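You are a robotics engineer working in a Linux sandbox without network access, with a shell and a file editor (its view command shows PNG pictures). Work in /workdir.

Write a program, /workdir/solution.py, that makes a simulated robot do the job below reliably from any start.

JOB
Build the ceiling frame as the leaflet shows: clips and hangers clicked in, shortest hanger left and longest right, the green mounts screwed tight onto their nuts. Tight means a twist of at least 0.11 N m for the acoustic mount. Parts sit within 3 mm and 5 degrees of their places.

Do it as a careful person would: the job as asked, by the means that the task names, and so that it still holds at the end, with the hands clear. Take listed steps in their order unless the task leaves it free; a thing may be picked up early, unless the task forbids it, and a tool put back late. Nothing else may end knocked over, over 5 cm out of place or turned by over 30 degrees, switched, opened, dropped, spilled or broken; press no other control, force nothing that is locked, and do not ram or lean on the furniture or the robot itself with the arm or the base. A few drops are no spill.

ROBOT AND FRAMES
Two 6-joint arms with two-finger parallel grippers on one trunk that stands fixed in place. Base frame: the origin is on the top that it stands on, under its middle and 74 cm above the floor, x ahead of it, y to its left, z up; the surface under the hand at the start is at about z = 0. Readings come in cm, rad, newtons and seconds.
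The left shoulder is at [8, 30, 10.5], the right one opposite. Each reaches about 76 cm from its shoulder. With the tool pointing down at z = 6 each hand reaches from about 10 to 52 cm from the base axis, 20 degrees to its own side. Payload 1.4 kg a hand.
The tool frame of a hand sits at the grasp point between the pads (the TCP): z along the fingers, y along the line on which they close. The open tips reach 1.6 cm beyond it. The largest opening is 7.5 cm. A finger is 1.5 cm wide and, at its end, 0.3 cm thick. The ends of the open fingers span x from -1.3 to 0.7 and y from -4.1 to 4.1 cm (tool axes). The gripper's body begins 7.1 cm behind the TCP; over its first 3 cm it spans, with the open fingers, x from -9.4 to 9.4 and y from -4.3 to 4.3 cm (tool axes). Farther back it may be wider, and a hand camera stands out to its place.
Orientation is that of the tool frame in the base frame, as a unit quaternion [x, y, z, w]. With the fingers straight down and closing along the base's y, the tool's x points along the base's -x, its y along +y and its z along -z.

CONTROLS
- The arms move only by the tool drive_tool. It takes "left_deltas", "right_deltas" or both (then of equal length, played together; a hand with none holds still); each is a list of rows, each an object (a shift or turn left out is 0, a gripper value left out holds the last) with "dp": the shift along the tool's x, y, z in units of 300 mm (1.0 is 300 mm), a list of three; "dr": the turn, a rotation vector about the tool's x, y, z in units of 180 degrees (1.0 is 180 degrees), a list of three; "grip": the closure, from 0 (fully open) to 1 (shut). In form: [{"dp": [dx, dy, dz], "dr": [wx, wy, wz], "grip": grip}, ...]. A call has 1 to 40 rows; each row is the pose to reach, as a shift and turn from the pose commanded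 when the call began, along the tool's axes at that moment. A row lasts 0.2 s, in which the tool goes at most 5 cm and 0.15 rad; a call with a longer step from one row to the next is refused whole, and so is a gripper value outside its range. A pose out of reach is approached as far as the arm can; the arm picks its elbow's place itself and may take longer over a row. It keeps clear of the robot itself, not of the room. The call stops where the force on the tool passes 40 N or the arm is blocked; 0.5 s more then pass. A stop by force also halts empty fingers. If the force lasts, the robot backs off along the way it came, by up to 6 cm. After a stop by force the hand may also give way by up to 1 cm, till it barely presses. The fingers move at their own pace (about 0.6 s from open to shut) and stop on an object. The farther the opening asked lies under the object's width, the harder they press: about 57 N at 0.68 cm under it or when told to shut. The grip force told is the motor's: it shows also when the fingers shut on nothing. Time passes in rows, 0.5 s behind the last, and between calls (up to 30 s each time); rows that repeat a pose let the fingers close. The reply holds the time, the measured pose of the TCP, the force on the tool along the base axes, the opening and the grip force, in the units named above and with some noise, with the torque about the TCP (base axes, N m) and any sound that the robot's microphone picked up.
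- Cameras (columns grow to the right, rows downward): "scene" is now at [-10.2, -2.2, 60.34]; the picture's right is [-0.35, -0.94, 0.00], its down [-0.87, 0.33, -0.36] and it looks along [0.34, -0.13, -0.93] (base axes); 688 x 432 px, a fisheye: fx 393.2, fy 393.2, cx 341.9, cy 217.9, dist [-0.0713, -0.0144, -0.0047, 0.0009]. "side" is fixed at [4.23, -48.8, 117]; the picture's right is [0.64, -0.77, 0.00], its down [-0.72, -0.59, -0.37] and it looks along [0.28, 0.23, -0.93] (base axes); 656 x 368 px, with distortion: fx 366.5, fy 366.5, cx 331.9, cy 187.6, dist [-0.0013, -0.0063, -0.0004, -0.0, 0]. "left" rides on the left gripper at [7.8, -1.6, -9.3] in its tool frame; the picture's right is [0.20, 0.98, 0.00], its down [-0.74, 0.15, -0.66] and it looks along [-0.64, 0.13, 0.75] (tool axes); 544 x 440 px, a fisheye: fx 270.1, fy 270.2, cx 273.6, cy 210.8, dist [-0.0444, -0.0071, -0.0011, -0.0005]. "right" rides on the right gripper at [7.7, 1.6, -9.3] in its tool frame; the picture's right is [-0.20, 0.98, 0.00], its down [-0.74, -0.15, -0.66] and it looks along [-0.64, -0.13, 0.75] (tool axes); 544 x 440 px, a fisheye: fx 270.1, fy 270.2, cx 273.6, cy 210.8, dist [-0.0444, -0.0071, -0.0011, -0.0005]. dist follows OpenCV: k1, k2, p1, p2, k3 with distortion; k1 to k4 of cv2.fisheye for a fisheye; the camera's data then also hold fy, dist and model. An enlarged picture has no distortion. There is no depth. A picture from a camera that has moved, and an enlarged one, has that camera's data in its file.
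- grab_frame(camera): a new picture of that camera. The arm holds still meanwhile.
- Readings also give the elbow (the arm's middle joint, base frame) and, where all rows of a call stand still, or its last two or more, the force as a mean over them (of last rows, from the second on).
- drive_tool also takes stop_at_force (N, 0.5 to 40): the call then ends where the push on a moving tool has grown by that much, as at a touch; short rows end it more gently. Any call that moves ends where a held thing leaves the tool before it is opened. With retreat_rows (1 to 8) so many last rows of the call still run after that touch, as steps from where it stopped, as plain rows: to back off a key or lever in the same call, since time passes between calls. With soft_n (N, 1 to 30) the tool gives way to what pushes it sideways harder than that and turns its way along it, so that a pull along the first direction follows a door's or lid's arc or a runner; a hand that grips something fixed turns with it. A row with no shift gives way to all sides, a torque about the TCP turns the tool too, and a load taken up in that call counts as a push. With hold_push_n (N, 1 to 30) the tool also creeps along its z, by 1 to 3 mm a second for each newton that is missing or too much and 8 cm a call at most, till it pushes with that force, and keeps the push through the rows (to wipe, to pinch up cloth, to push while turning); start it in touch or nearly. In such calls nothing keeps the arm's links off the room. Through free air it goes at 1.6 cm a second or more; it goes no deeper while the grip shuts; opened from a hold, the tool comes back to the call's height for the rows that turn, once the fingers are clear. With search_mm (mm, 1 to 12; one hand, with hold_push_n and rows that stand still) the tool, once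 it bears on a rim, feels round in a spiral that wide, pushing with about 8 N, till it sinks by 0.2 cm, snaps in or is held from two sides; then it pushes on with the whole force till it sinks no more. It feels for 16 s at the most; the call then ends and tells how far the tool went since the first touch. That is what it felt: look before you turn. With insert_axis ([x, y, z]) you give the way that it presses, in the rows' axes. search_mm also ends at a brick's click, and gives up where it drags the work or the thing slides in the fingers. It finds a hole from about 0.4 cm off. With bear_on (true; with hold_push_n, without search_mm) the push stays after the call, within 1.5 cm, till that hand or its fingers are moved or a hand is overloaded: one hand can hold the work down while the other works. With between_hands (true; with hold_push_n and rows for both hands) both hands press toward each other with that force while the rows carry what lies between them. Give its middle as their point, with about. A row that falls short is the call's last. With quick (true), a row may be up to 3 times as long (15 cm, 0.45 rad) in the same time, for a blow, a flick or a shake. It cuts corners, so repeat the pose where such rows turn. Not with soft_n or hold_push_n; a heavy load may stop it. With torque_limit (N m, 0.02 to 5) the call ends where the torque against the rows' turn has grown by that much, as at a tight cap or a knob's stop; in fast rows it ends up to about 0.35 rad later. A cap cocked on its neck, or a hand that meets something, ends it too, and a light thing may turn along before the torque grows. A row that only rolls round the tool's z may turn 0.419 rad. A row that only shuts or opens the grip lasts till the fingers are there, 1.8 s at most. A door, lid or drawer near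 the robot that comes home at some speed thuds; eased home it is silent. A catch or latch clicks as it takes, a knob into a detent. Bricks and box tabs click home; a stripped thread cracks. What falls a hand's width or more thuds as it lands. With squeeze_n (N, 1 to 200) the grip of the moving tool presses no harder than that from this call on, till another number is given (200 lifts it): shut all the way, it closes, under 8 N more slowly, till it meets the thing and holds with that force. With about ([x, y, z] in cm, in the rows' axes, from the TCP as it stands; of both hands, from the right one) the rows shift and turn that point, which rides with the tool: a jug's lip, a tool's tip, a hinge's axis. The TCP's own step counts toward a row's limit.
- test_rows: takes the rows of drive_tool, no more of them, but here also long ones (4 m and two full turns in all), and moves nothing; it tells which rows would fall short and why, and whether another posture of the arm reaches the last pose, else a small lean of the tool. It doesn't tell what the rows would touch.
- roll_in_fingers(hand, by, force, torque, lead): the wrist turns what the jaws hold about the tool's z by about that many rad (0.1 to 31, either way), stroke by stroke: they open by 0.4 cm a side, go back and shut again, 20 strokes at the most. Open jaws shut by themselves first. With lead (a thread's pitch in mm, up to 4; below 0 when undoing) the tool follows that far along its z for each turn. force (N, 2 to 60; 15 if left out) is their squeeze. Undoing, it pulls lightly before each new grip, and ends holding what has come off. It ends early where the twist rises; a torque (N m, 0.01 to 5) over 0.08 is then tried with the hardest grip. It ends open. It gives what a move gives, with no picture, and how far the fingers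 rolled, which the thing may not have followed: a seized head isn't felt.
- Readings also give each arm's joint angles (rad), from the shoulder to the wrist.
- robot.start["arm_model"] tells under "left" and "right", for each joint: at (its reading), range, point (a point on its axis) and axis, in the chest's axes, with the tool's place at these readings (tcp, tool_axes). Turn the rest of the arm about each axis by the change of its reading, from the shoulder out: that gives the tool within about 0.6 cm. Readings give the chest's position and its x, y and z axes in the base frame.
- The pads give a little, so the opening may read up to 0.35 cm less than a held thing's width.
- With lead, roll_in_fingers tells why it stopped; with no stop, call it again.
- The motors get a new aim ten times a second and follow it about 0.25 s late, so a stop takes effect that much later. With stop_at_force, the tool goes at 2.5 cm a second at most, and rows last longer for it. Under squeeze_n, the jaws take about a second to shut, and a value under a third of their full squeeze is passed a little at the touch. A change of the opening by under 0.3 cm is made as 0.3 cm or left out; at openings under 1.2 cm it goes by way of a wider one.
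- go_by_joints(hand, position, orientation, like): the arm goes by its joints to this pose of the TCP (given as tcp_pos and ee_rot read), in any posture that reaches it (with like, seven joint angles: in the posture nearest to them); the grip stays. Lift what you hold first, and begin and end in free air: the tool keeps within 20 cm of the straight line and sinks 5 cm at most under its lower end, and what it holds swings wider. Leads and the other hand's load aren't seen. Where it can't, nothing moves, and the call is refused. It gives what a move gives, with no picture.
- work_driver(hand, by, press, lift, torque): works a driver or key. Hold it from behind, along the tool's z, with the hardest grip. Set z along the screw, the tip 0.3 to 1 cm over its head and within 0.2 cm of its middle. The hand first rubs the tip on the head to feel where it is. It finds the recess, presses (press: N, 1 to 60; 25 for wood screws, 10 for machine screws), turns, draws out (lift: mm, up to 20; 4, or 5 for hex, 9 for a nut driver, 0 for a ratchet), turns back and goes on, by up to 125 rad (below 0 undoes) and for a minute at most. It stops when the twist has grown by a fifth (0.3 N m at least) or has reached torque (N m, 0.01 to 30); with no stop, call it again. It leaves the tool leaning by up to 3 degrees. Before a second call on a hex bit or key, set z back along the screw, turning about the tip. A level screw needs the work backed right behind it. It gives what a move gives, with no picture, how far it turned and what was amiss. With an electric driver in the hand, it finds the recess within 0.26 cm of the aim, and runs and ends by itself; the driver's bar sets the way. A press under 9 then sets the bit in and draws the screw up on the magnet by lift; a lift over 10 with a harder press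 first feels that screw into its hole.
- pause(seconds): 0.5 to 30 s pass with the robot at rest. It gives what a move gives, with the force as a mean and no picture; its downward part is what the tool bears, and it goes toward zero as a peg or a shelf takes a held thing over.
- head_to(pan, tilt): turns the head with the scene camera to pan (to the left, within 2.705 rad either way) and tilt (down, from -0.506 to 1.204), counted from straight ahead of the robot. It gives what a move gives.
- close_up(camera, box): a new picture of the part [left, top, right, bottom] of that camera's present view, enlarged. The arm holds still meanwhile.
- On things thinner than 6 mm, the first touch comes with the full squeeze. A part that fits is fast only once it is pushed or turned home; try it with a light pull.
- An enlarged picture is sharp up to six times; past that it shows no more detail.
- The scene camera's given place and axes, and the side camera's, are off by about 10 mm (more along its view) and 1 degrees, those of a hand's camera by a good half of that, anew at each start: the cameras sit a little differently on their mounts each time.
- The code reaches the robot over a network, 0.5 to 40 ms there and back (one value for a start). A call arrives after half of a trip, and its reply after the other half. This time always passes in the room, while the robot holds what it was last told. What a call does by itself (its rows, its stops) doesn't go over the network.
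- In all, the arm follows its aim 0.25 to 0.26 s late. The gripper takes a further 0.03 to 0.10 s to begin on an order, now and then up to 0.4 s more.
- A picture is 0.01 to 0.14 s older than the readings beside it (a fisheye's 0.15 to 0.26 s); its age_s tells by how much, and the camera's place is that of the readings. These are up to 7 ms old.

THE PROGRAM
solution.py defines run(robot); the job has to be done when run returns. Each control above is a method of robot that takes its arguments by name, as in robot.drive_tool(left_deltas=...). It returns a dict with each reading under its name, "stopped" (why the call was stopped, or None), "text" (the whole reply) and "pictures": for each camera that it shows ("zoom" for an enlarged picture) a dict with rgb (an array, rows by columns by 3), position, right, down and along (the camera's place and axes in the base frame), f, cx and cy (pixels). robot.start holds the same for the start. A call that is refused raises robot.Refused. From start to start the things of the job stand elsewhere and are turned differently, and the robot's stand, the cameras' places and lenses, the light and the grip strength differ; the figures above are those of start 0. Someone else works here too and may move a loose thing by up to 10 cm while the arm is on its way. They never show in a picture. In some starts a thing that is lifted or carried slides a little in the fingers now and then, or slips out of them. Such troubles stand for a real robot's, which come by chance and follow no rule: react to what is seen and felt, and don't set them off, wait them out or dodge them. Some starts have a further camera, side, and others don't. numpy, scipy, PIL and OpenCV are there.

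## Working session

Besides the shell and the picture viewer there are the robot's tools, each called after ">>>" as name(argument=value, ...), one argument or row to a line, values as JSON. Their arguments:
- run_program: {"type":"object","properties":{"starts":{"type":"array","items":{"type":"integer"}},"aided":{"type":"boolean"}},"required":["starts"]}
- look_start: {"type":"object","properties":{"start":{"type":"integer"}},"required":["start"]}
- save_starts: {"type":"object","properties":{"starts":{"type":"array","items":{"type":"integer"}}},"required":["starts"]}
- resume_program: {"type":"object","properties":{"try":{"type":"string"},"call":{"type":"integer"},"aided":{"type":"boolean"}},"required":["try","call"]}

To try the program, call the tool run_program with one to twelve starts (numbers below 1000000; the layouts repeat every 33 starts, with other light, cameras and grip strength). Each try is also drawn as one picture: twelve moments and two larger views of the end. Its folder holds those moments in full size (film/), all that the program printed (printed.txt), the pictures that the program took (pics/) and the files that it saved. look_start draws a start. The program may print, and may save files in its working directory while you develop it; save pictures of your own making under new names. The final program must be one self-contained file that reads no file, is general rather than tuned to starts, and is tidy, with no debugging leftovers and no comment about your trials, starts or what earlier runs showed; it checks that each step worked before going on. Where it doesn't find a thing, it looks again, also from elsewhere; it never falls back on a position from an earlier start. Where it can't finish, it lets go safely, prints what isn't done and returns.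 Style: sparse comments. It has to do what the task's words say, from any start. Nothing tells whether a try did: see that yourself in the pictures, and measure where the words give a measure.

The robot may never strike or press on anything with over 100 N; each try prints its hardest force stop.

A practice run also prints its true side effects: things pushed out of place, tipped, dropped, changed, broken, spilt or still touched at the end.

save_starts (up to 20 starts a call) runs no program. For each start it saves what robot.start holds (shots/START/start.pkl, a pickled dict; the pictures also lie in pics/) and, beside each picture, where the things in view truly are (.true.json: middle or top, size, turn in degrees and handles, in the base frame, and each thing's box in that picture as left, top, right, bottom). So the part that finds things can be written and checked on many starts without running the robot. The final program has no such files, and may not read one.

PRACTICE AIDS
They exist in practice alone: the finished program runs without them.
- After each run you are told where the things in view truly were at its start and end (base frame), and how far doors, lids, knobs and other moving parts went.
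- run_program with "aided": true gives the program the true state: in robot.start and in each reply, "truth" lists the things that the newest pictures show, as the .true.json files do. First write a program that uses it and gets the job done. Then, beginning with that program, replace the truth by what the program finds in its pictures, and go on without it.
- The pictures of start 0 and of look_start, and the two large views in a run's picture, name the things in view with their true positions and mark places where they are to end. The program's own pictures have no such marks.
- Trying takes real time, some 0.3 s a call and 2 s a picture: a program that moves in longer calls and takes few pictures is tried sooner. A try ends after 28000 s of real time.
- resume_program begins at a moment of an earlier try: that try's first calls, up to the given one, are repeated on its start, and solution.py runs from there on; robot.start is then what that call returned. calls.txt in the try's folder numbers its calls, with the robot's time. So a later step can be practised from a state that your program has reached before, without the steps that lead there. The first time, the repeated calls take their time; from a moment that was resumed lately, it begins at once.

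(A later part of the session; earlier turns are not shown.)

```bash
cd /workdir; cat src/20_vision.py
```

```text
# ---------------------------------------------------------------- vision

class View:
    """An undistorted picture. Poses here are those of a body in the camera's frame."""

    def __init__(self, picture):
        self.rgb = picture['rgb']
        self.f = picture['f']
        self.centre = np.array([picture['cx'], picture['cy']])
        self.given = camera_pose(picture)
        self.log = cv2.GaussianBlur(np.log(self.rgb.astype('f4') + 25), (0, 0), 0.8)
        self.edges = self.field = None

    def pixels(self, Q):
        return Q[..., :2] / np.maximum(Q[..., 2:], 0.1) * self.f + self.centre

    def inside(self, uv, margin=3):
        return ((uv > margin) & (uv < np.array(self.rgb.shape[1::-1]) - 1 - margin)).all(-1)

    def on_plane(self, camera, uv, z):
        rays = np.c_[(uv - self.centre) / self.f, np.ones(len(uv))] @ camera[:3, :3].T
        return camera[:2, 3] + rays[:, :2] * ((z - camera[2, 3]) / np.minimum(rays[:, 2:], -1e-3))

    def edge_pixels(self):
        """Pixels on edges, and the direction across each."""
        if self.edges is None:
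            gx, gy = slopes(self.log)
            a, b, c = (gx * gx).sum(2), (gy * gy).sum(2), (gx * gy).sum(2)
            angle = 0.5 * np.arctan2(2 * c, a - b)
            size = 1000 * np.sqrt(0.5 * (a + b + np.hypot(a - b, 2 * c)))
            found = cv2.Canny((size * np.cos(angle)).astype('i2'), (size * np.sin(angle)).astype('i2'),
                              50, 90, L2gradient=True)
            v, u = np.nonzero(found)
            self.edges = np.c_[u, v], angle[v, u]
        return self.edges

    def distances(self):
        if self.field is None:
            uv, angle = self.edge_pixels()
            self.field = edge_distances(uv[:, ::-1], angle, self.rgb.shape[:2])
        return self.field

    def disregard(self, shape, T):
        """Forgets the edge pixels that lie along a body's edges."""
        _, known, across = self.outline(shape, T, step=1.5)
        far = edge_distances(np.round(known[:, ::-1]).astype(int), np.arctan2(across[:, 1], across[:, 0]),
                             self.rgb.shape[:2])
        uv, angle = self.edge_pixels()
        keep = far[sector_of(angle), uv[:, 1], uv[:, 0]] > 2.5
        self.edges, self.field = (uv[keep], angle[keep]), None

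    def beside(self, cover):
        """Which pixels lie neither on nor behind bodies."""
        mask = np.zeros(self.rgb.shape[:2], 'u1')
        for shape, T, _ in cover:
            for solid in shape.placed(T):
                corners = self.pixels(solid.reshape(-1, 3)).clip(-9999, 9999).astype('i4')
                if solid[..., 2].min() > 1:
                    cv2.fillConvexPoly(mask, cv2.convexHull(corners), 1)
        return cv2.dilate(mask, np.ones((5, 5))) == 0

    def blank(self, cover):
        uv, angle = self.edge_pixels()
        keep = self.beside(cover)[uv[:, 1], uv[:, 0]]
        self.edges, self.field = (uv[keep], angle[keep]), None

    def novelty(self, earlier):
        """How much of an edge each pixel is on that an earlier picture from the same place does not have."""
        u, v = np.meshgrid(*map(np.arange, self.rgb.shape[1::-1]))
        rays = np.dstack([u - self.centre[0], v - self.centre[1], np.full(u.shape, self.f)])
        at = earlier.pixels(rays @ self.given[:3, :3].T @ earlier.given[:3, :3]).astype('f4')
        was = cv2.remap(earlier.log, at[..., 0], at[..., 1], cv2.INTER_LINEAR, borderMode=cv2.BORDER_REPLICATE)
        old, new = (np.linalg.norm(np.dstack(slopes(image)), axis=2) for image in (was, self.log))
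        return np.clip(new - 1.5 * cv2.dilate(old, None) - 0.04, 0, 0.3)

    def outline(self, shape, T, cover=(), step=6):
        """The body's visible edge points, their pixels and the picture's direction across them."""
        edge, fraction = shape.edge_points(inv(T)[:3, 3], step / self.f)
        Q = apply(T, shape.at(edge, fraction))
        keep = (Q[:, 2] > 1) & self.inside(self.pixels(Q))
        for other, place, slack in list(cover) + [(shape, T, 0)]:
            back = inv(place)
            keep[keep] = ~other.hides(back[:3, 3], apply(back, Q[keep]), slack)
        edge, fraction = edge[keep], fraction[keep]
        uv = self.pixels(Q[keep])
        along = self.pixels(apply(T, shape.at(edge, fraction + 1e-3))) - uv
        along /= np.linalg.norm(along, axis=1, keepdims=True) + 1e-12
        return shape.at(edge, fraction), uv, along[:, ::-1] * [1, -1]

    def hits(self, shape, T, cover):
        """For the body's visible edge points, a quarter of a cm apart, whether a remembered edge runs there."""
        _, uv, across = self.outline(shape, T, cover, 0.25 * self.f / T[2, 3])
        u, v = np.round(uv).astype(int).T
        return self.distances()[sector_of(np.arctan2(across[:, 1], across[:, 0])), v, u] < 2.5

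    def crossings(self, uv, across, reach):
        """Offsets and weights of the strongest edges along short lines through uv."""
        steps = np.arange(-reach - 2, reach + 3)
        profile = 0
        for side in (-2, 0, 2):
            at = ((uv + side * across[:, ::-1] * [1, -1])[:, None] + steps[:, None] * across[:, None]).astype('f4')
            profile += cv2.remap(self.log, at[..., 0], at[..., 1], cv2.INTER_LINEAR,
                                 borderMode=cv2.BORDER_REPLICATE) / 3
        slope = np.linalg.norm(profile[:, 2:] - profile[:, :-2], axis=2)
        a, b, c = slope[:, :-2], slope[:, 1:-1], slope[:, 2:]
        strength = np.where((b >= a) & (b > c), b, 0)
        offset = steps[2:-2] + 0.5 * (a - c) / np.minimum(a - 2 * b + c, -1e-6)
        best = np.argsort(-strength, 1)[:, :6]
        strength = np.take_along_axis(strength, best, 1)
        return np.take_along_axis(offset, best, 1), (strength / (strength + 0.08)) ** 2

    def fit(self, shape, prior, cov, cover=(), start=None, reach=8):
        """Draws the body's edges onto the picture's, given its likely pose and the spread of that."""
        T = prior if start is None else start
        stiffness = np.linalg.inv(cov)
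        for reach in (reach, max(reach // 2, 4), 3):
            points, uv, across = self.outline(shape, T, cover)
            if len(points) < 12:
                return Fit(prior, np.zeros((6, 6)))
            offsets, strengths = self.crossings(uv, across, reach)
            for width in np.geomspace(reach / 2, max(reach / 6, 0.8), 6):
                Q = apply(T, points)
                errors = offsets - ((self.pixels(Q) - uv) * across).sum(1)[:, None]
                votes = strengths * np.exp(-0.5 * (errors / width) ** 2)
                total = votes.sum(1)
                weight = total / (total + 0.15) * np.minimum(2 * total, 1)
                error = (votes * errors).sum(1) / (total + 1e-9)
                g = np.c_[across, -(across * Q[:, :2]).sum(1) / Q[:, 2]] * (self.f / Q[:, 2:]) @ T[:3, :3]
                J = np.c_[g, np.cross(points, g)]
                weighted = J.T * weight / max(1.2, width) ** 2
                away = untwist(inv(prior) @ T)
                T = T @ twist(np.linalg.solve(weighted @ J + stiffness, weighted @ error - stiffness @ away))
        marks = shape.telltale(*points.T)
        return Fit(T, weighted @ J, len(points), np.average(weight, weights=shape.emphasis(points)),
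                   np.average(weight, weights=(marks == 0) + 1e-3), marks @ (weight - 0.25),
                   np.sqrt(away @ stiffness @ away))

    def search(self, shape, prior, cov, cover=(), seed=0):
        """Tries many poses round the likely one and keeps that whose edges lie best."""
        points, _, across = self.outline(shape, prior, cover)
        if len(points) < 12:
            return prior
        random = np.random.default_rng(seed)
        some = np.argsort(random.random(len(points)) / shape.emphasis(points))[:200]
        points, emphasis = points[some].astype('f4'), shape.emphasis(points[some])
        sector = sector_of(np.arctan2(across[some, 1], across[some, 0]))
        root = np.linalg.cholesky(cov).T
        tries = random.normal(size=(2000, 6))
        for width, keep, jitter in ((8, 80, .4), (6, 50, .25), (4, 30, .15), (3, 20, .08), (2, 1, 0)):
            uv = self.pixels(apply((prior @ twist(tries @ root)).astype('f4'), points))
            u, v = np.clip(uv + 0.5, 0, np.array(self.rgb.shape[1::-1]) - 1).astype(int).transpose(2, 0, 1)
            score = np.where(self.inside(uv, 0), np.exp(-self.distances()[sector, v, u] / width), 0.25)
            score = score @ emphasis / emphasis.sum()
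            tries = tries[np.argsort(0.002 * (tries ** 2).sum(1) - score)[:keep]]
            tries = np.vstack([tries, np.repeat(tries, 800 // keep, 0)
                               + jitter * random.normal(size=(800 // keep * keep, 6))])
        return prior @ twist(tries[0] @ root)

    def locate(self, shape, prior, cov, cover=(), searches=2):
        starts = [prior] + [self.search(shape, prior, cov, cover, seed) for seed in range(searches)]
        fits = [self.fit(shape, prior, cov, cover, start) for start in starts]
        return max(fits, key=lambda fit: fit.score - 0.002 * fit.surprise ** 2)


class Fit:
    """How well the picture bears out all edge points (score), the plain ones, and the telltale ones (proof)."""

    def __init__(self, pose, information, count=0, score=0.0, plain=0.0, proof=0.0, surprise=0.0):
        self.pose, self.information, self.count = pose, information, count
        self.score, self.plain, self.proof, self.surprise = score, plain, proof, surprise
        self.world = None


def camera_pose(picture):
    U, _, V = np.linalg.svd(np.stack([picture['right'], picture['down'], picture['along']], 1))
    T = shift(*picture['position'])
    T[:3, :3] = U @ V
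    return T


def slopes(image):
    return [cv2.Sobel(image, cv2.CV_32F, d, 1 - d) / 4 for d in (1, 0)]


def sector_of(angle):
    return np.round(angle / np.pi * 12).astype(int) % 12


def edge_distances(cells, angle, size):
    """For each of twelve directions, the distance from each cell to an edge that runs so."""
    layers = []
    for k in range(12):
        near = np.abs((angle - k * np.pi / 12 + np.pi / 2) % np.pi - np.pi / 2) < 14 * DEG
        empty = np.ones(size, 'u1')
        empty[tuple(cells[near].T)] = 0
        layers.append(np.minimum(cv2.distanceTransform(empty, cv2.DIST_L2, 3), 99))
    return np.array(layers)


class Scan:
    """Slides the outlines of bodies, as seen from above, over a picture of the table."""
    CELL = 0.25

    def __init__(self, view, camera, area):
        self.view, self.camera = view, camera
        self.corner = np.array(area[::2], float)
        self.size = ((np.array(area[1::2]) - self.corner) / self.CELL).astype(int)
        self.levels = {}

    def level(self, z):
        if z not in self.levels:
            uv, angle = self.view.edge_pixels()
            at = self.view.on_plane(self.camera, uv, z)
            along = self.view.on_plane(self.camera, uv + np.c_[-np.sin(angle), np.cos(angle)], z) - at
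            cells = np.round((at - self.corner) / self.CELL).astype(int)
            keep = ((cells >= 0) & (cells < self.size)).all(1)
            far = edge_distances(cells[keep], np.arctan2(along[keep, 1], along[keep, 0]), self.size)
            near = np.exp(-0.5 * (far * self.CELL / 0.3) ** 2)
            self.levels[z] = near * (1 - 0.5 * np.roll(near, 6, 0))
        return self.levels[z]

    def best(self, shape, yaws, count):
        """The scores and poses of the likeliest spots for a shape that stands over the origin."""
        eye = np.array([0, 0, 300.0])
        edge, fraction = shape.edge_points(eye, shape.radius / 8 / 300)
        points, along = shape.at(edge, fraction), (shape.ends - shape.starts)[edge]
        keep = ~shape.hides(eye, points) & (np.abs(along[:, 2]) < 0.3 * np.linalg.norm(along, axis=1))
        some = np.random.default_rng(0).permutation(np.flatnonzero(keep))[:90]
        points, direction = points[some], np.arctan2(along[some, 1], along[some, 0])
        layers = [self.level(round(z / 0.3) * 0.3) for z in points[:, 2]]
        best, best_yaw = np.zeros(self.size, 'f4'), np.zeros(self.size, 'f4')
        for yaw in yaws:
            total = np.zeros(self.size, 'f4')
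            cells = np.round(apply(turn('z', yaw), points)[:, :2] / self.CELL).astype(int)
            for (i, j), layer, sector in zip(cells, layers, sector_of(direction + yaw)):
                total[max(-i, 0):-i if i > 0 else None, max(-j, 0):-j if j > 0 else None] += layer[
                    sector, max(i, 0):i if i < 0 else None, max(j, 0):j if j < 0 else None]
            best_yaw[total > best] = yaw
            best = np.maximum(best, total)
        peaks = np.argwhere((best >= cv2.dilate(best, np.ones((11, 11)))) & (best > 0.25 * len(points)))
        peaks = sorted(map(tuple, peaks), key=lambda cell: -best[cell])[:count]
        return [(best[cell] / len(points), flat(*(self.corner + np.array(cell) * self.CELL), best_yaw[cell]))
                for cell in peaks]


class Slider:
    """Slides a shape, turned any way, through the space round a point, over the edges of several pictures."""
    CELL, RIM = 0.2, 50

    def __init__(self, looks, shape, around):
        self.shape, self.layers = shape, []
        for look in looks:
            back = inv(look.camera)
            scale = look.view.f / apply(back, [around])[0, 2] * self.CELL
            uv, angle = look.view.edge_pixels()
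            far = edge_distances(np.round(uv[:, ::-1] / scale).astype(int) + self.RIM, angle,
                                 (np.array(look.view.rgb.shape[:2]) / scale).astype(int) + 2 * self.RIM + 2)
            near = [np.exp(-0.5 * (far * self.CELL / width) ** 2) for width in (0.35, 0.2)]
            near = [layer * (1 - 0.4 * np.roll(layer, 6, 0)) - 0.25 for layer in near]
            self.layers.append((look.view, back, scale, near))

    def best(self, pose, shifts, fine):
        """The best score among shifts of a pose, and the pose shifted so."""
        total, middle = np.zeros(len(shifts)), apply(pose, [self.shape.middle])
        for view, back, scale, near in self.layers:
            _, uv, across = view.outline(self.shape, back @ pose, step=2.5 * scale)
            moves = (view.pixels(apply(back, middle + shifts)) - view.pixels(apply(back, middle))) / scale
            moves = np.round(moves).astype(int).clip(1 - self.RIM, self.RIM - 1)
            reach = np.abs(moves).max() + 1
            windows = np.lib.stride_tricks.sliding_window_view(near[fine], (2 * reach + 1,) * 2, (1, 2))
            u, v = np.round(uv / scale).astype(int).T + self.RIM - reach
            scores = cv2.dilate(windows[sector_of(np.arctan2(across[:, 1], across[:, 0])), v, u].sum(0), None)
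            total += scores[moves[:, 1] + reach, moves[:, 0] + reach]
        return total.max(), shift(*shifts[total.argmax()]) @ pose
```

```bash
cd /workdir; cat src/30_kinematics.py src/40_arm.py
```

```text
# ---------------------------------------------------------------- kinematics

JOINT_AXES = 'zyyyxz'
LINKS = [shift(2, 0, 10.5), shift(z=26.4), shift(z=25.22), shift(z=7.41), shift(), shift(4.39, 0, 16.62)]
LOW = np.array([-2.5, -1.53, 0.1, -1.29, -1.53, -2.055])
HIGH = np.array([2.5, 2.05, 2.8, 1.776, 1.53, 2.055])
STIFFNESS = np.array([80, 80, 80, 10, 10, 10.0])  # N m / rad


def chain(base, q):
    """The frame behind each joint, and last the tool's."""
    frames, T = [], base
    for i, axis in enumerate(JOINT_AXES):
        frames.append(T @ turn(axis, q[..., i]))
        T = frames[-1] @ LINKS[i]
    return frames + [T]


def joints(base, tool):
    """Joint angles for tool poses; the elbow's angle is 0 where they are too far."""
    W = inv(base) @ tool @ inv(LINKS[5])
    x, y, z = np.moveaxis(W[..., :3, 3], -1, 0)
    swing = np.arctan2(y, x)
    W = turn('z', -swing) @ W
    pitch = np.arctan2(W[..., 0, 2], W[..., 2, 2]) % (2 * np.pi)
    lean = -np.arcsin(np.clip(W[..., 1, 2], -1, 1))
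    roll = np.arctan2(W[..., 1, 0], W[..., 1, 1])
    out, up = np.hypot(x, y) - 2 - 7.41 * np.sin(pitch), z - 10.5 - 7.41 * np.cos(pitch)
    elbow = np.arccos(np.clip((out ** 2 + up ** 2 - 26.4 ** 2 - 25.22 ** 2) / (2 * 26.4 * 25.22), -1, 1))
    shoulder = np.arctan2(out, up) - np.arctan2(25.22 * np.sin(elbow), 26.4 + 25.22 * np.cos(elbow))
    return np.stack([swing, shoulder, elbow, pitch - shoulder - elbow, lean, roll], -1)


def room_in_joints(q):
    return np.minimum(q - LOW, HIGH - q).min(-1)


def gravity_torques(q):
    frames = chain(np.eye(4), q)
    at = [T[..., :3, 3] for T in frames]
    weights = [(1, 1.4, (at[1] + at[2]) / 2), (2, 1.0, (at[2] + at[3]) / 2), (3, 0.45, at[4]),
               (5, 0.9, apply(frames[6], [[-3, 0, -10]])[..., 0, :])]
    return np.stack([
        sum((frames[j][..., :3, 'xyz'.index(axis)] * np.cross(where - at[j], [0, 0, -0.0981 * mass])).sum(-1)
            for last, mass, where in weights if last >= j)
        for j, axis in enumerate(JOINT_AXES)], -1)


class Calibration:
    """Learns, from where a camera finds itself to be, how it differs from what is read."""

    def __init__(self, model, mean, sigma, noise):
        self.model, self.noise = model, noise
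        self.mean, self.stiffness = np.array(mean, float), np.diag(np.asarray(sigma, float) ** -2)
        self.values, self.cov = self.mean.copy(), np.linalg.inv(self.stiffness)
        self.readings, self.poses, self.roots = [], [], []

    def slopes(self, readings):
        poses = self.model(self.values, readings)
        steps = 1e-5 * np.eye(len(self.values))
        return poses, np.stack([untwist(inv(poses) @ self.model(self.values + s, readings)) / 1e-5 for s in steps], -1)

    def predict(self, reading):
        """The camera's pose, and the covariance of that in its own frame."""
        poses, J = self.slopes(reading[None])
        return poses[0], J[0] @ self.cov @ J[0].T + self.noise

    def fix(self, which, mean, information):
        self.mean[which] = self.values[which] = mean
        self.stiffness[which, which] = information
        self.update()

    def add(self, reading, pose, information):
        information = np.linalg.solve(np.eye(6) + information @ self.noise, information)
        size, axes = np.linalg.eigh((information + information.T) / 2)
        self.readings.append(reading)
        self.poses.append(pose)
        self.roots.append((axes * np.sqrt(np.maximum(size, 0))).T)
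        self.update()

    def update(self):
        self.cov = np.linalg.inv(self.stiffness)
        readings, seen, roots = np.array(self.readings), np.array(self.poses), np.array(self.roots)
        for _ in range(2 if self.poses else 0):
            poses, J = self.slopes(readings)
            error = (roots @ untwist(inv(poses) @ seen)[..., None])[..., 0]
            trust = 1 / (1 + (error ** 2).sum(1) / 25) if len(seen) > 8 else np.ones(len(seen))
            J = roots @ J
            self.cov = np.linalg.inv(np.einsum('n,nia,nib->ab', trust, J, J) + self.stiffness)
            self.values += self.cov @ (np.einsum('n,nia,ni->a', trust, J, error)
                                       - self.stiffness @ (self.values - self.mean))
# ---------------------------------------------------------------- the robot

class Link:
    """Passes calls on to the robot and keeps its last readings."""

    def __init__(self, robot):
        self.robot = robot
        self.start = self.readings = robot.start
        self.snaps = 0

    def __call__(self, name, **arguments):
        try:
            reply = getattr(self.robot, name)(**arguments)
        except self.robot.Refused as refusal:
            raise Trouble(f'{name} was refused: {refusal}')
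        if 'left_tcp_pos' in reply:
            self.readings = reply
        self.snaps += 'snap' in reply['text']
        return reply

    def picture(self, camera, points, least, most=170):
        """An enlarged picture that takes in points (camera frame), 2 * least to 2 * most pixels wide."""
        lens = self.start['pictures'][camera]
        points = np.array(points, float)
        off = np.linalg.norm(points[:, :2], axis=1, keepdims=True) + 1e-9
        angle = np.arctan2(off, points[:, 2:])
        size = np.array(lens['rgb'].shape[1::-1])
        uv = points[:, :2] / off * lens['f'] * angle * (1 - 0.05 * angle ** 2) + [lens['cx'], lens['cy']]
        shown = ((uv > 0) & (uv < size)).all(1)
        uv = uv[shown] if shown.any() else uv.clip(0, size)
        low, high = uv.min(0), uv.max(0)
        half = int(np.clip((high - low).max() / 2 + 12, least, most))
        u, v = map(int, np.clip((low + high) / 2, half, size - half))
        reply = self('close_up', camera=camera, box=[u - half, v - half, u + half, v + half])
        return View(reply['pictures']['zoom'])


class Look:
    """A picture, with what is known of where its camera was and of what rides in front of it."""

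    def __init__(self, view, calibration, reading, riders=()):
        self.view, self.calibration, self.reading = view, calibration, reading
        self.riders = list(riders)
        self.camera, self.cov = calibration.predict(reading)

    def cover(self, bodies):
        return self.riders + [(shape, inv(self.camera) @ pose, 0.1) for shape, pose in bodies]

    def sees(self, points, bodies=()):
        """Which points are in the picture and not covered."""
        Q = apply(inv(self.camera), points)
        free = (Q[:, 2] > 1) & self.view.inside(self.view.pixels(Q))
        for other, place, slack in self.cover(bodies):
            free[free] = ~other.hides(inv(place)[:3, 3], apply(inv(place), Q[free]), slack)
        return free

    def find(self, shape, pose, doubt, bodies=(), searches=1):
        prior = inv(self.camera) @ pose
        own = moved(self.cov, inv(prior))
        fit = self.view.locate(shape, prior, doubt + own, self.cover(bodies), searches)
        blame = own @ np.linalg.solve(doubt + own, untwist(inv(prior) @ fit.pose))
        fit.world = self.camera @ fit.pose @ twist(-blame)
        return fit

    def doubt_after(self, fit, doubt):
        own = moved(self.cov, inv(fit.pose))
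        return np.linalg.inv(np.linalg.inv(doubt) + np.linalg.solve(np.eye(6) + fit.information @ own, fit.information))

    def learn(self, fit, pose, doubt):
        A = adjoint(inv(fit.pose))
        information = np.linalg.solve(np.eye(6) + fit.information @ doubt, fit.information)
        self.calibration.add(self.reading, pose @ inv(fit.pose), A.T @ information @ A)
        self.camera, self.cov = self.calibration.predict(self.reading)

    def seen(self, fit):
        """The body's pose as this camera's arm has to aim at it."""
        return self.camera @ fit.pose


class Head:
    def __init__(self, link):
        self.link = link
        sigma = np.r_[1, 1, 1.5, np.full(3, DEG), np.full(3, 0.3), np.full(3, 0.2 * DEG)]
        self.calibration = Calibration(lambda v, given: twist(v[6:]) @ given @ twist(v[:6]),
                                       np.zeros(12), sigma, spread(0.05, 0.05))

    def look_at(self, x, y, half=150):
        tilt = min(1.2, np.arctan2(62, np.hypot(x + 8, y)))
        self.link('head_to', pan=float(np.arctan2(y, x + 8)), tilt=float(tilt))
        view = self.link.picture('scene', [[0, 0, 1]], half, half)
        self.look = Look(view, self.calibration, view.given)
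        return self.look

    def zoom(self, points):
        view = self.link.picture('scene', apply(inv(self.look.camera), points), 40)
        return Look(view, self.calibration, view.given)


class Arm:
    def __init__(self, link, name):
        self.link, self.name = link, name
        self.side = 1 if name == 'left' else -1
        self.base = shift(6, 30 * self.side)
        self.mount = inv(self.read_tool()) @ camera_pose(link.start['pictures'][name])
        self.held = None
        self.ready = False
        self.failed = []
        # base shift and tilt, joint offsets, joint sag per N m, camera shift and turn
        mean = np.r_[0, 0, 0, np.r_[0, -0.6, 0, np.zeros(6), 0, 0.05, 0, 0.5, 1.0, 0] * DEG, np.zeros(6)]
        sigma = np.r_[1.5, 1.5, 0.6, np.r_[0.6, 0.6, 1.5, np.full(6, 2.2), 0.01, 0.06, 0.1, 0.3, 0.5, 0.5] * DEG,
                      0.45, 0.45, 0.9, np.full(3, 0.5 * DEG)]
        self.calibration = Calibration(self.camera_model, mean, sigma, spread(0.12, 0.25))

    def read(self, what):
        return self.link.readings[f'{self.name}_{what}']

    def read_tool(self):
        T = shift(*self.read('tcp_pos'))
        T[:3, :3] = Rotation.from_quat(self.read('ee_rot')).as_matrix()
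        return T

    def q(self):
        return joints(self.base, self.read_tool())

    def frames(self, q, values=None):
        """Where the links truly are at the read angles q."""
        v = self.calibration.values if values is None else values
        return chain(self.base @ twist(v[:6]), q + v[6:12] + v[12:18] * gravity_torques(q))

    def camera_model(self, values, q):
        return self.frames(q, values)[-1] @ self.mount @ twist(values[18:])

    def tool(self):
        return self.frames(self.q())[-1]

    def eye(self):
        """The camera's true pose in the tool frame."""
        return self.mount @ twist(self.calibration.values[18:])

    def solve(self, tool):
        """The read angles at which the tool truly has this pose."""
        v = self.calibration.values
        q = joints(self.base @ twist(v[:6]), tool) - v[6:12]
        return q - v[12:18] * gravity_torques(q)

    def reluctance(self, tools):
        """A price on tool poses like those in which something has gone wrong."""
        return sum(2.0 * (np.abs(tools - tool) < [0.15, 0.15, 0.15, 1.5]).all((-1, -2)) for tool in self.failed)

    def drive(self, poses, opening=None, origin=None, **options):
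        """Plays read poses as rows, counted from origin or else from where the tool is read to be."""
        origin = self.read_tool() if origin is None else origin
        for first in range(0, len(poses), 40):
            steps = untwist(inv(origin) @ poses[first:first + 40])
            rows = [{'dp': (x[:3] / 30).tolist(), 'dr': (x[3:] / np.pi).tolist()} for x in steps]
            if opening is not None:
                rows[0]['grip'] = float(np.clip(1 - opening / 7.5, 0, 1))
            reply = self.link('drive_tool', **{f'{self.name}_deltas': rows}, **options)
            if self.held and self.read('grip_width') < max(0.4 * self.held.width, 0.2):
                raise Lost(self.release())
            if reply['stopped']:
                break
            origin = poses[first:first + 40][-1]
        return reply

    def follow(self, path, step=4.0, opening=None, **options):
        """Moves through read joint angles, step cm a row at most."""
        poses = chain(self.base, between(path, 0.01))[-1]
        distance, angle = gap(poses[:-1], poses[1:])
        run = np.r_[0, np.cumsum(np.maximum(distance / step, angle / min(7.0, 2.5 * step)))]
        marks = np.linspace(0, run[-1], int(run[-1]) + 2)[1:]
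        marks = np.r_[marks[:-1], marks[-1] - 0.3 * marks[0], marks[-1]] if run[-1] > 1 else marks
        q = np.stack([np.interp(marks, run, column) for column in between(path, 0.01).T], 1)
        return self.drive(chain(self.base, q)[-1], opening, **options)

    def go(self, tool, step=1.5, opening=None, **options):
        """Goes straight toward a true pose."""
        here, aim = self.read_tool(), chain(self.base, self.solve(tool))[-1]
        distance, angle = gap(here, aim)
        rows = int(max(distance / step, angle / (3 * step))) + 1
        fractions = np.r_[np.arange(1, rows + 1) / rows, 1]
        return self.drive(here @ twist(np.outer(fractions, untwist(inv(here) @ aim))), opening, **options)

    def reach(self, tool, step=1.5, within=0.1):
        """Goes to a true pose and corrects what the soft joints leave; tells whether it got there."""
        for _ in range(4):
            reply = self.go(tool, step)
            if self.ease() or reply['stopped']:
                raise Blocked(f'the {self.name} hand has met something')
            off = np.linalg.norm((self.tool() - tool)[:3, 3] * (1, 1, 0.5))
            if off < within or 'out of reach' in reply['text']:
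                break
        return off < within + 0.15

    def trace(self, tools, opening=None, **options):
        """Plays true poses as rows."""
        return self.drive(chain(self.base, self.solve(np.array(tools)))[-1], opening, **options)

    def push(self, q, before, after):
        """Changes the downward force of the tool, which rests at q, by straining the soft joints."""
        frames = chain(self.base, q)
        levers = [T[:3, 'xyz'.index(axis)] @ np.cross(frames[6][:3, 3] - T[:3, 3], (0, 0, -0.01))
                  for T, axis in zip(frames, JOINT_AXES)]
        forces = np.r_[np.linspace(before, after, int(abs(after - before) / 2) + 2), after]
        poses = chain(self.base, q + np.outer(forces, levers / STIFFNESS))[-1]
        return self.drive(poses[1:], origin=poses[0])

    def ease(self):
        """Takes back a push or pull that the tool is left with; tells whether there was one."""
        force = self.read('wrist_force')[2]
        if abs(force) > 7:
            self.push(self.q(), force, 0)
        return abs(force) > 7

    def feel_down(self, most):
        """Lowers the tool till it no longer follows, and eases off; tells whether it met something."""
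        top, lag = self.read('tcp_pos')[2], 0
        while lag < 0.7 and top - self.read('tcp_pos')[2] < most:
            before = self.read_tool()
            self.drive(np.array([shift(z=-0.3) @ before] * 2))
            sunk = before[2, 3] - self.read('tcp_pos')[2]
            lag = lag + 0.3 - sunk if sunk < 0.15 else 0
        if lag >= 0.7:
            self.drive(np.array([shift(z=lag) @ self.read_tool()] * 2))
        return lag >= 0.7

    def feel_round(self, goal):
        """Feels for a hole, pushing straight down."""
        self.drive(np.array([self.read_tool()] * 2), hold_push_n=8, search_mm=4, insert_axis=(-goal[2, :3]).tolist())
        self.ease()

    def release(self):
        part, self.held = self.held, None
        part.pose, part.in_hand = self.tool() @ part.in_hand, None
        return part

    def grip(self, opening, **options):
        self.drive(np.array([self.read_tool()] * 2), opening, **options)
        return self.read('grip_width')

    def look(self, points, least=100):
        """A picture of points, given as the arm would aim at them."""
        view = self.link.picture(self.name, apply(inv(self.tool() @ self.eye()), points), least, 200)
        riders = [(finger_shape(self.read('grip_width')), inv(self.eye()), 0.08),
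                  (Shape([box(-9.4, 1, -6, 6, -9, -6.3)]), inv(self.eye()), 0)]
        return Look(view, self.calibration, joints(self.base, view.given @ inv(self.mount)), riders)

    def has_in_view(self, part):
        camera = self.tool() @ self.eye()
        x, y, z = apply(inv(camera), part.corners()).T
        sight = camera[:3, 3] - part.middle()
        return ((np.abs(x) < 0.9 * z) & (y > -0.8 * z) & (y < 0.15 * z)).all() and np.linalg.norm(sight) < 1.5 * sight[2]

    def find_fingers(self, earlier):
        """Measures the camera's place on the hand; it counts once two pictures agree."""
        view = self.link.picture(self.name, apply(inv(self.mount), [(0, 4, 2), (0, -4, 2), (0, 0, -2)]), 110)
        prior = spread((0.45, 0.45, 0.9), 0.5)
        fit = view.locate(finger_shape(self.read('grip_width')), inv(self.mount), moved(prior, self.mount), (), 4)
        if fit.score > 0.3:
            for other in earlier:
                if gap(fit.pose, other)[0] < 0.08:
                    A = adjoint(inv(fit.pose))
                    mean = (untwist(inv(fit.pose @ self.mount)) + untwist(inv(other @ self.mount))) / 2
                    self.calibration.fix(slice(18, 24), mean, np.linalg.inv(prior) + A.T @ fit.information @ A)
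                    return True
            earlier.append(fit.pose)
        return False

    def balls(self, q, opening, held=None):
        """Middles and radii of balls that fill the arm from its elbow on, and what it holds."""
        frames = self.frames(q)
        hand = hand_balls(opening, self.side)
        if held:
            hand = np.vstack([hand, held.balls_in_hand()])
        elbow, wrist, end = (frames[i][..., None, :3, 3] for i in (2, 3, 4))
        links = [elbow + (wrist - elbow) * t for t in (0, 0.25, 0.5, 0.75, 1)] + [end]
        return np.concatenate(links + [apply(frames[-1], hand[:, :3])], -2), np.r_[np.full(6, 4.5), hand[:, 3]]

    def silhouette(self):
        frames = self.frames(self.q())
        solids = Shape([cylinder(6, 0, 16, 8)]).placed(self.base)
        for i, length in ((1, 26.4), (2, 25.2), (3, 7.4), (5, 17)):
            solids += Shape([cylinder(5.5, -4, length + 2, 8)]).placed(frames[i])
        return Shape(solids + Shape([box(0, 10, -3.5, 3.5, -14, -8)]).placed(frames[6]))


def between(path, step):
    pieces = [np.linspace(a, b, int(np.abs(b - a).max() / step) + 2)[1:] for a, b in zip(path[:-1], path[1:])]
    return np.vstack([path[0]] + pieces)
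```

```bash
cd /workdir; cat src/50_table.py
```

```text
# ---------------------------------------------------------------- what is where

FIXED = spread(0.02, 0.05)


class Part:
    """A part; its rest is one of its kind's, or None where it does not lie flat on the table."""

    def __init__(self, kind, rest, pose):
        self.kind, self.rest, self.pose = kind, rest, pose
        self.in_hand = self.grasp = self.width = self.place = None
        self.vague = True
        self.lost = self.fast = False
        self.turned = 0
        self.tried = []

    def held(self):
        return self.in_hand is not None

    def balls_in_hand(self):
        return np.c_[apply(self.in_hand, self.kind.balls[:, :3]), self.kind.balls[:, 3]]

    def fallen(self):
        return not any(self.rest is rest for rest in self.kind.rests)

    def doubt(self, far, degrees):
        if self.rest is None:
            return spread(far, degrees)
        along = 2.5 if self.vague and self.kind in CHANNELS else far
        return moved(spread((along, far, 0.06), (0.6, 0.8, degrees)), inv(self.rest))

    def lay(self, pose):
        self.pose = pose
        if self.rest is not None:
            T = pose @ self.kind.alike @ inv(self.rest)
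            T = T[np.argmax(T[:, 2, 2] - 0.02 * (np.arange(len(T)) > 0))]
            self.pose = flat(*T[:2, 3], heading(T)) @ self.rest

    def settle(self, pose):
        """Takes on any pose, and with it the rest that it is in, if it is in one."""
        self.rest, self.pose = None, pose
        middle = self.middle()
        for rest in self.kind.all_rests:
            upward = ((pose @ self.kind.alike)[:, 2, :3] @ rest[2, :3]).max()
            height = apply(rest, [self.kind.shape.middle])[0, 2]
            if upward > np.cos(min(0.18, 0.6 / self.kind.shape.radius)) and middle[2] < height + 0.7:
                self.rest = rest
        self.lay(pose)

    def middle(self):
        return apply(self.pose, [self.kind.shape.middle])[0]

    def corners(self, pose=None):
        grid = np.linspace(self.kind.shape.low, self.kind.shape.high, 5)
        return apply(self.pose if pose is None else pose, list(itertools.product(*grid.T)))


class Obstacles:
    def __init__(self, boxes):
        """boxes: (pose, low corner, high corner, growth) each."""
        self.back = inv(np.array([T @ shift(*(np.add(low, high) / 2)) for T, low, high, _ in boxes]))
        self.half = np.array([np.subtract(high, low) / 2 + grow for _, low, high, grow in boxes])

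    def distance(self, points):
        """From each point to the nearest box, up to 12 cm."""
        least = np.full(points.shape[:-1], 12.0)
        cloud = points.reshape(-1, 3)
        centre, size = (cloud.min(0) + cloud.max(0)) / 2, np.linalg.norm(np.ptp(cloud, axis=0)) / 2
        for back, half in zip(self.back, self.half):
            if np.linalg.norm(np.maximum(np.abs(apply(back, [centre])) - half, 0)) < size + 12:
                beyond = np.maximum(np.abs(apply(back, points)) - half, 0)
                least = np.minimum(least, np.sqrt((beyond ** 2).sum(-1)))
        return least


class Table:
    def __init__(self):
        self.jig = self.leaflet = None
        self.loose, self.fitted = [], []
        self.frame = JIG

    def fit_in(self, part, place):
        self.loose.remove(part)
        self.fitted.append(part)
        part.place, part.pose, part.fast = place, self.jig @ place, part.kind is not MOUNT
        self.reshape()

    def take_out(self, part):
        self.fitted.remove(part)
        self.loose.append(part)
        part.tried.append(part.place)
        part.place, part.rest, part.turned = None, None, 0
        self.reshape()

    def reshape(self):
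        self.frame = Shape(JIG.solids + [S for part in self.fitted for S in part.kind.shape.placed(part.place)])

    def undone(self):
        """The kinds and places, in the leaflet's order, of the parts that are not fast yet."""
        return [(kind, place) for step in STEPS for kind, place in step
                if not any(part.place is place and part.fast for part in self.fitted)]

    def places_for(self, part):
        """The free places of a part. A mount takes the thread of one rod only and tries them longest first."""
        places = [place for kind, place in self.undone() if kind is part.kind]
        if part.kind is MOUNT:
            return [min(places, key=lambda place: (sum(place is other for other in part.tried), -place[2, 3]))]
        return places

    def bodies(self, but=None):
        """What may hide a loose part."""
        return [(self.frame, self.jig), (LEAFLET, self.leaflet)] + [
            (part.kind.shape, part.pose) for part in self.loose if part is not but and not part.held()]

    def obstacles(self, but=(), arm=None):
        boxes = [(self.jig, S.min((0, 1)), S.max((0, 1)), 0) for S in JIG.solids if np.ptp(S[..., 2]) > 1]
        boxes += [(self.leaflet, LEAFLET.low, LEAFLET.high, 0.5), (self.leaflet, (0, -17, 0), (16, 17, 30), 0), *STAND]
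        for part in self.loose + self.fitted:
            if part not in but and not part.held():
                grow = 0 if part in self.fitted else 0.5 if part.vague else 0.2
                boxes += [(part.pose, low, high, grow) for low, high in part.kind.boxes]
        if arm:
            boxes += [(shift(*p), (0, 0, 0), (0, 0, 0), r) for p, r in zip(*arm.balls(arm.q(), 7.5)) if r > 1]
        return Obstacles(boxes)

    def on_top(self, points, margin=0.0):
        """Whether points lie over the table, and off the jig and the leaflet."""
        x, y, _ = np.moveaxis(apply(inv(self.jig), points), -1, 0)
        return ((np.asarray(points)[..., 0] > margin - 5) & (x < 36 - margin) & (np.abs(y) < 62.5 - margin)
                & ((np.abs(y) > np.where(x > 17.5, 21, 17)) | (x < -13.5) | (np.abs(x - 15.5) < 2)))


class Hunt:
    """How likely a missing part is to lie at each point of a grid over the table and the jig."""

    def __init__(self, table, part):
        self.part = part
        cells = np.array(list(itertools.product(np.arange(-39, 36, 3.0), np.arange(-60, 61, 3.0), [1])))
        self.on_jig = (np.abs(cells[:, :2]) < (15.5, 18.5)).all(1)
        self.cells = apply(table.jig, cells) + np.outer(self.on_jig, (0, 0, 3))
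        free = table.on_top(self.cells) & (table.obstacles().distance(self.cells) > 1)
        self.chance = np.where(self.on_jig, 0.3 * (part is not None), free)
        if part:
            self.chance /= 1 + (np.linalg.norm((self.cells - part.middle())[:, :2], axis=1) / 12) ** 3
        apart = np.linalg.norm(self.cells[:, None] - self.cells, axis=2)
        self.nearness = np.exp(-(apart / 9) ** 2) * (self.on_jig[:, None] == self.on_jig)

    def next_aim(self):
        best = (self.nearness @ self.chance).argmax()
        self.chance *= 1 - 0.5 * self.nearness[best]
        return self.cells[best], self.on_jig[best]

    def rule_out(self, look, bodies, reach, factor):
        seen = np.all([look.sees(self.cells + corner, bodies) for corner in rectangle(-2, 2, -2, 2, 0)], 0)
        seen &= np.linalg.norm(self.cells - look.camera[:3, 3], axis=1) < reach
        self.chance[seen & ~self.on_jig] *= factor


def recognise(look, part, bodies, far, leniency=0.0):
    """Fits the part and those like it, and makes it the one whose telltale edges show best."""
    guesses = [(part.kind, part.rest, part.pose)]
    for kind in part.kind.family:
        if kind is not part.kind:
            rest, pose = None, part.pose
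            if part.rest is not None:
                rest = kind.all_rests[[r is part.rest for r in part.kind.all_rests].index(True)]
                pose = part.pose @ inv(part.rest) @ rest
                pose[:2, 3] = part.pose[:2, 3]
            guesses += [(kind, rest, pose @ shift(x)) for x in ((3.5, -3.5) if kind in CHANNELS else (0,))]
    fits = [look.find(kind.shape, pose, part.doubt(far, 7 * far), bodies, 2) for kind, _, pose in guesses]
    least = part.kind.least - leniency
    good = [min(fit.score, fit.plain) > least for fit in fits]
    best = np.argmax([fit.proof + 3 * (fit is fits[0]) for fit in fits] + 999 * np.array(good))
    fit = fits[best]
    if good[best] and fit.count > 80 and fit.proof > 2:
        part.kind, part.rest, _ = guesses[best]
        part.lay(fit.world)
        return fit


def score_of(entry):
    return entry[0]


def best_first(found):
    return [part for score, part in sorted(found, key=score_of, reverse=True) if score > 0.28]


def spot_parts(look, table, kinds, bodies, every_way, around=None):
    """Likely parts on the table in a picture."""
    size = look.view.rgb.shape[0]
    seen = look.view.on_plane(look.camera, np.array(list(itertools.product((0, size), (0, size)))), 0)
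    if around is not None:
        seen = around[:2] + np.array([[-28], [28]])
    low = np.maximum(seen.min(0), (-8, table.jig[1, 3] - 66))
    high = np.minimum(seen.max(0), table.jig[:2, 3] + (40, 66))
    if (high - low).min() < 20:
        return []
    look.view.blank(look.cover(bodies))
    scan = Scan(look.view, look.camera, (low[0], high[0], low[1], high[1]))
    found = []
    for kind in kinds:
        for rest in kind.all_rests if every_way or kind in HANGERS else kind.rests:
            shape = Shape(kind.shape.placed(rest))
            upright = rest[2, 2] ** 2 > 0.9
            yaws = np.arange(0, 2 * np.pi / (len(kind.alike) if upright else 1), 0.4 / shape.radius)
            spots = [spot for _, spot in scan.best(shape, yaws, 30) if table.on_top(spot[:3, 3])]
            for spot in spots[:8 if kind is CLIP else 5]:
                part = Part(kind, rest, spot @ rest)
                if look.sees(apply(part.pose, kind.shape.starts), bodies).mean() > 0.6:
                    fit = look.find(kind.shape, part.pose, part.doubt(0.3, 30 / shape.radius), bodies, kind in CHANNELS)
                    part.lay(fit.world)
                    found.append((min(fit.score, fit.plain + 0.05), part))
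    return best_first(found)


def changed_spots(before, after, table, part, cover):
    """Points, the likeliest first, at which the table has changed between two pictures by the head."""
    view = after.view
    change = view.novelty(before.view) * view.beside(after.cover(cover))
    size = part.kind.shape.radius * view.f / 140
    change = cv2.GaussianBlur(change.astype('f4'), (0, 0), size)
    v, u = np.nonzero((change >= cv2.dilate(change, np.ones((2 * int(size) + 9,) * 2))) & (change > 0.002))
    low, high = (np.c_[view.on_plane(after.camera, np.c_[u, v], z), np.full(len(u), z)] for z in (1.5, 4))
    on_jig = (np.abs(apply(inv(table.jig), high)[:, :2]) < (14.5, 18)).all(1)
    spots = np.where(on_jig[:, None], high, low)
    chance = change[v, u] / (1 + (np.linalg.norm((spots - part.middle())[:, :2], axis=1) / 30) ** 2)
    log('CHANGES', [(spots[i].round(0).tolist(), round(float(change[v[i], u[i]]), 3)) for i in np.argsort(-chance)[:5]])
    return [spots[i] for i in np.argsort(-chance) if on_jig[i] or table.on_top(low[i])]


def grid(*ranges):
    return np.array(list(itertools.product(*(np.arange(low, high + 0.01, 0.4) for low, high in ranges))))


def sunk(shape, pose, bodies):
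    """How deep a shape would reach into the table or into bodies."""
    points = apply(pose, np.linspace(shape.starts, shape.ends, 4, endpoint=False).reshape(-1, 3))
    return -min(points[:, 2].min(), *(other.distance(apply(inv(place), points)).min() for other, place in bodies))


def find_fallen(looks, kind, around, bodies, random):
    """How well several pictures bear out a part that lies any way up near a point, and its pose."""
    for look in looks:
        look.view.blank(look.riders)
        for shape, pose in bodies:
            look.view.disregard(shape, inv(look.camera) @ pose)
    slider = Slider(looks, kind.shape, around)
    wide, close = grid((-4, 4), (-4, 4), (0.8 - around[2], 3.2)), grid(*[(-0.8, 0.8)] * 3)
    seeds, climbed, found = [], [], []
    for rest in kind.all_rests * int(250 * kind.shape.radius / len(kind.all_rests)):
        pose = turn('z', random.uniform(0, 2 * np.pi)) @ rest @ kind.jolt(random, random.uniform(0, 3.5))
        seeds.append(slider.best(shift(*around - apply(pose, [kind.shape.middle])[0]) @ pose, wide, False))
    for _, pose in sorted(seeds, key=score_of, reverse=True)[:40]:
        best = slider.best(pose, close, True)
        for far in np.geomspace(0.6, 0.15, 20):
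            best = max(best, slider.best(best[1] @ kind.jolt(random, far), close, True), key=score_of)
        climbed.append((best[0] * (1 - max(sunk(kind.shape, best[1], bodies) - 0.6, 0)), best[1]))
    for _, pose in sorted(climbed, key=score_of, reverse=True)[:12]:
        for _ in range(2):
            doubt, fits = spread(0.4, 20 / kind.shape.radius), []
            for look in looks:
                fits.append(look.find(kind.shape, pose, doubt, bodies, 0))
                pose, doubt = fits[-1].world, look.doubt_after(fits[-1], doubt)
        support = np.concatenate([fit.score * look.view.hits(kind.shape, fit.pose, look.cover(bodies))
                                  for look, fit in zip(looks, fits)])
        found.append((support.sum() / (len(support) + 40) - max(sunk(kind.shape, pose, bodies) - 0.4, 0), pose))
    return max(found, key=score_of)


def overlap(a, b):
    def within(a, b):
        points = apply(inv(b.pose) @ a.pose, a.kind.balls[:, :3])[:, None]
        return (np.maximum(b.kind.boxes[:, 0] - points, points - b.kind.boxes[:, 1]).max(-1) < 0.3).any()

    return within(a, b) or within(b, a)
```

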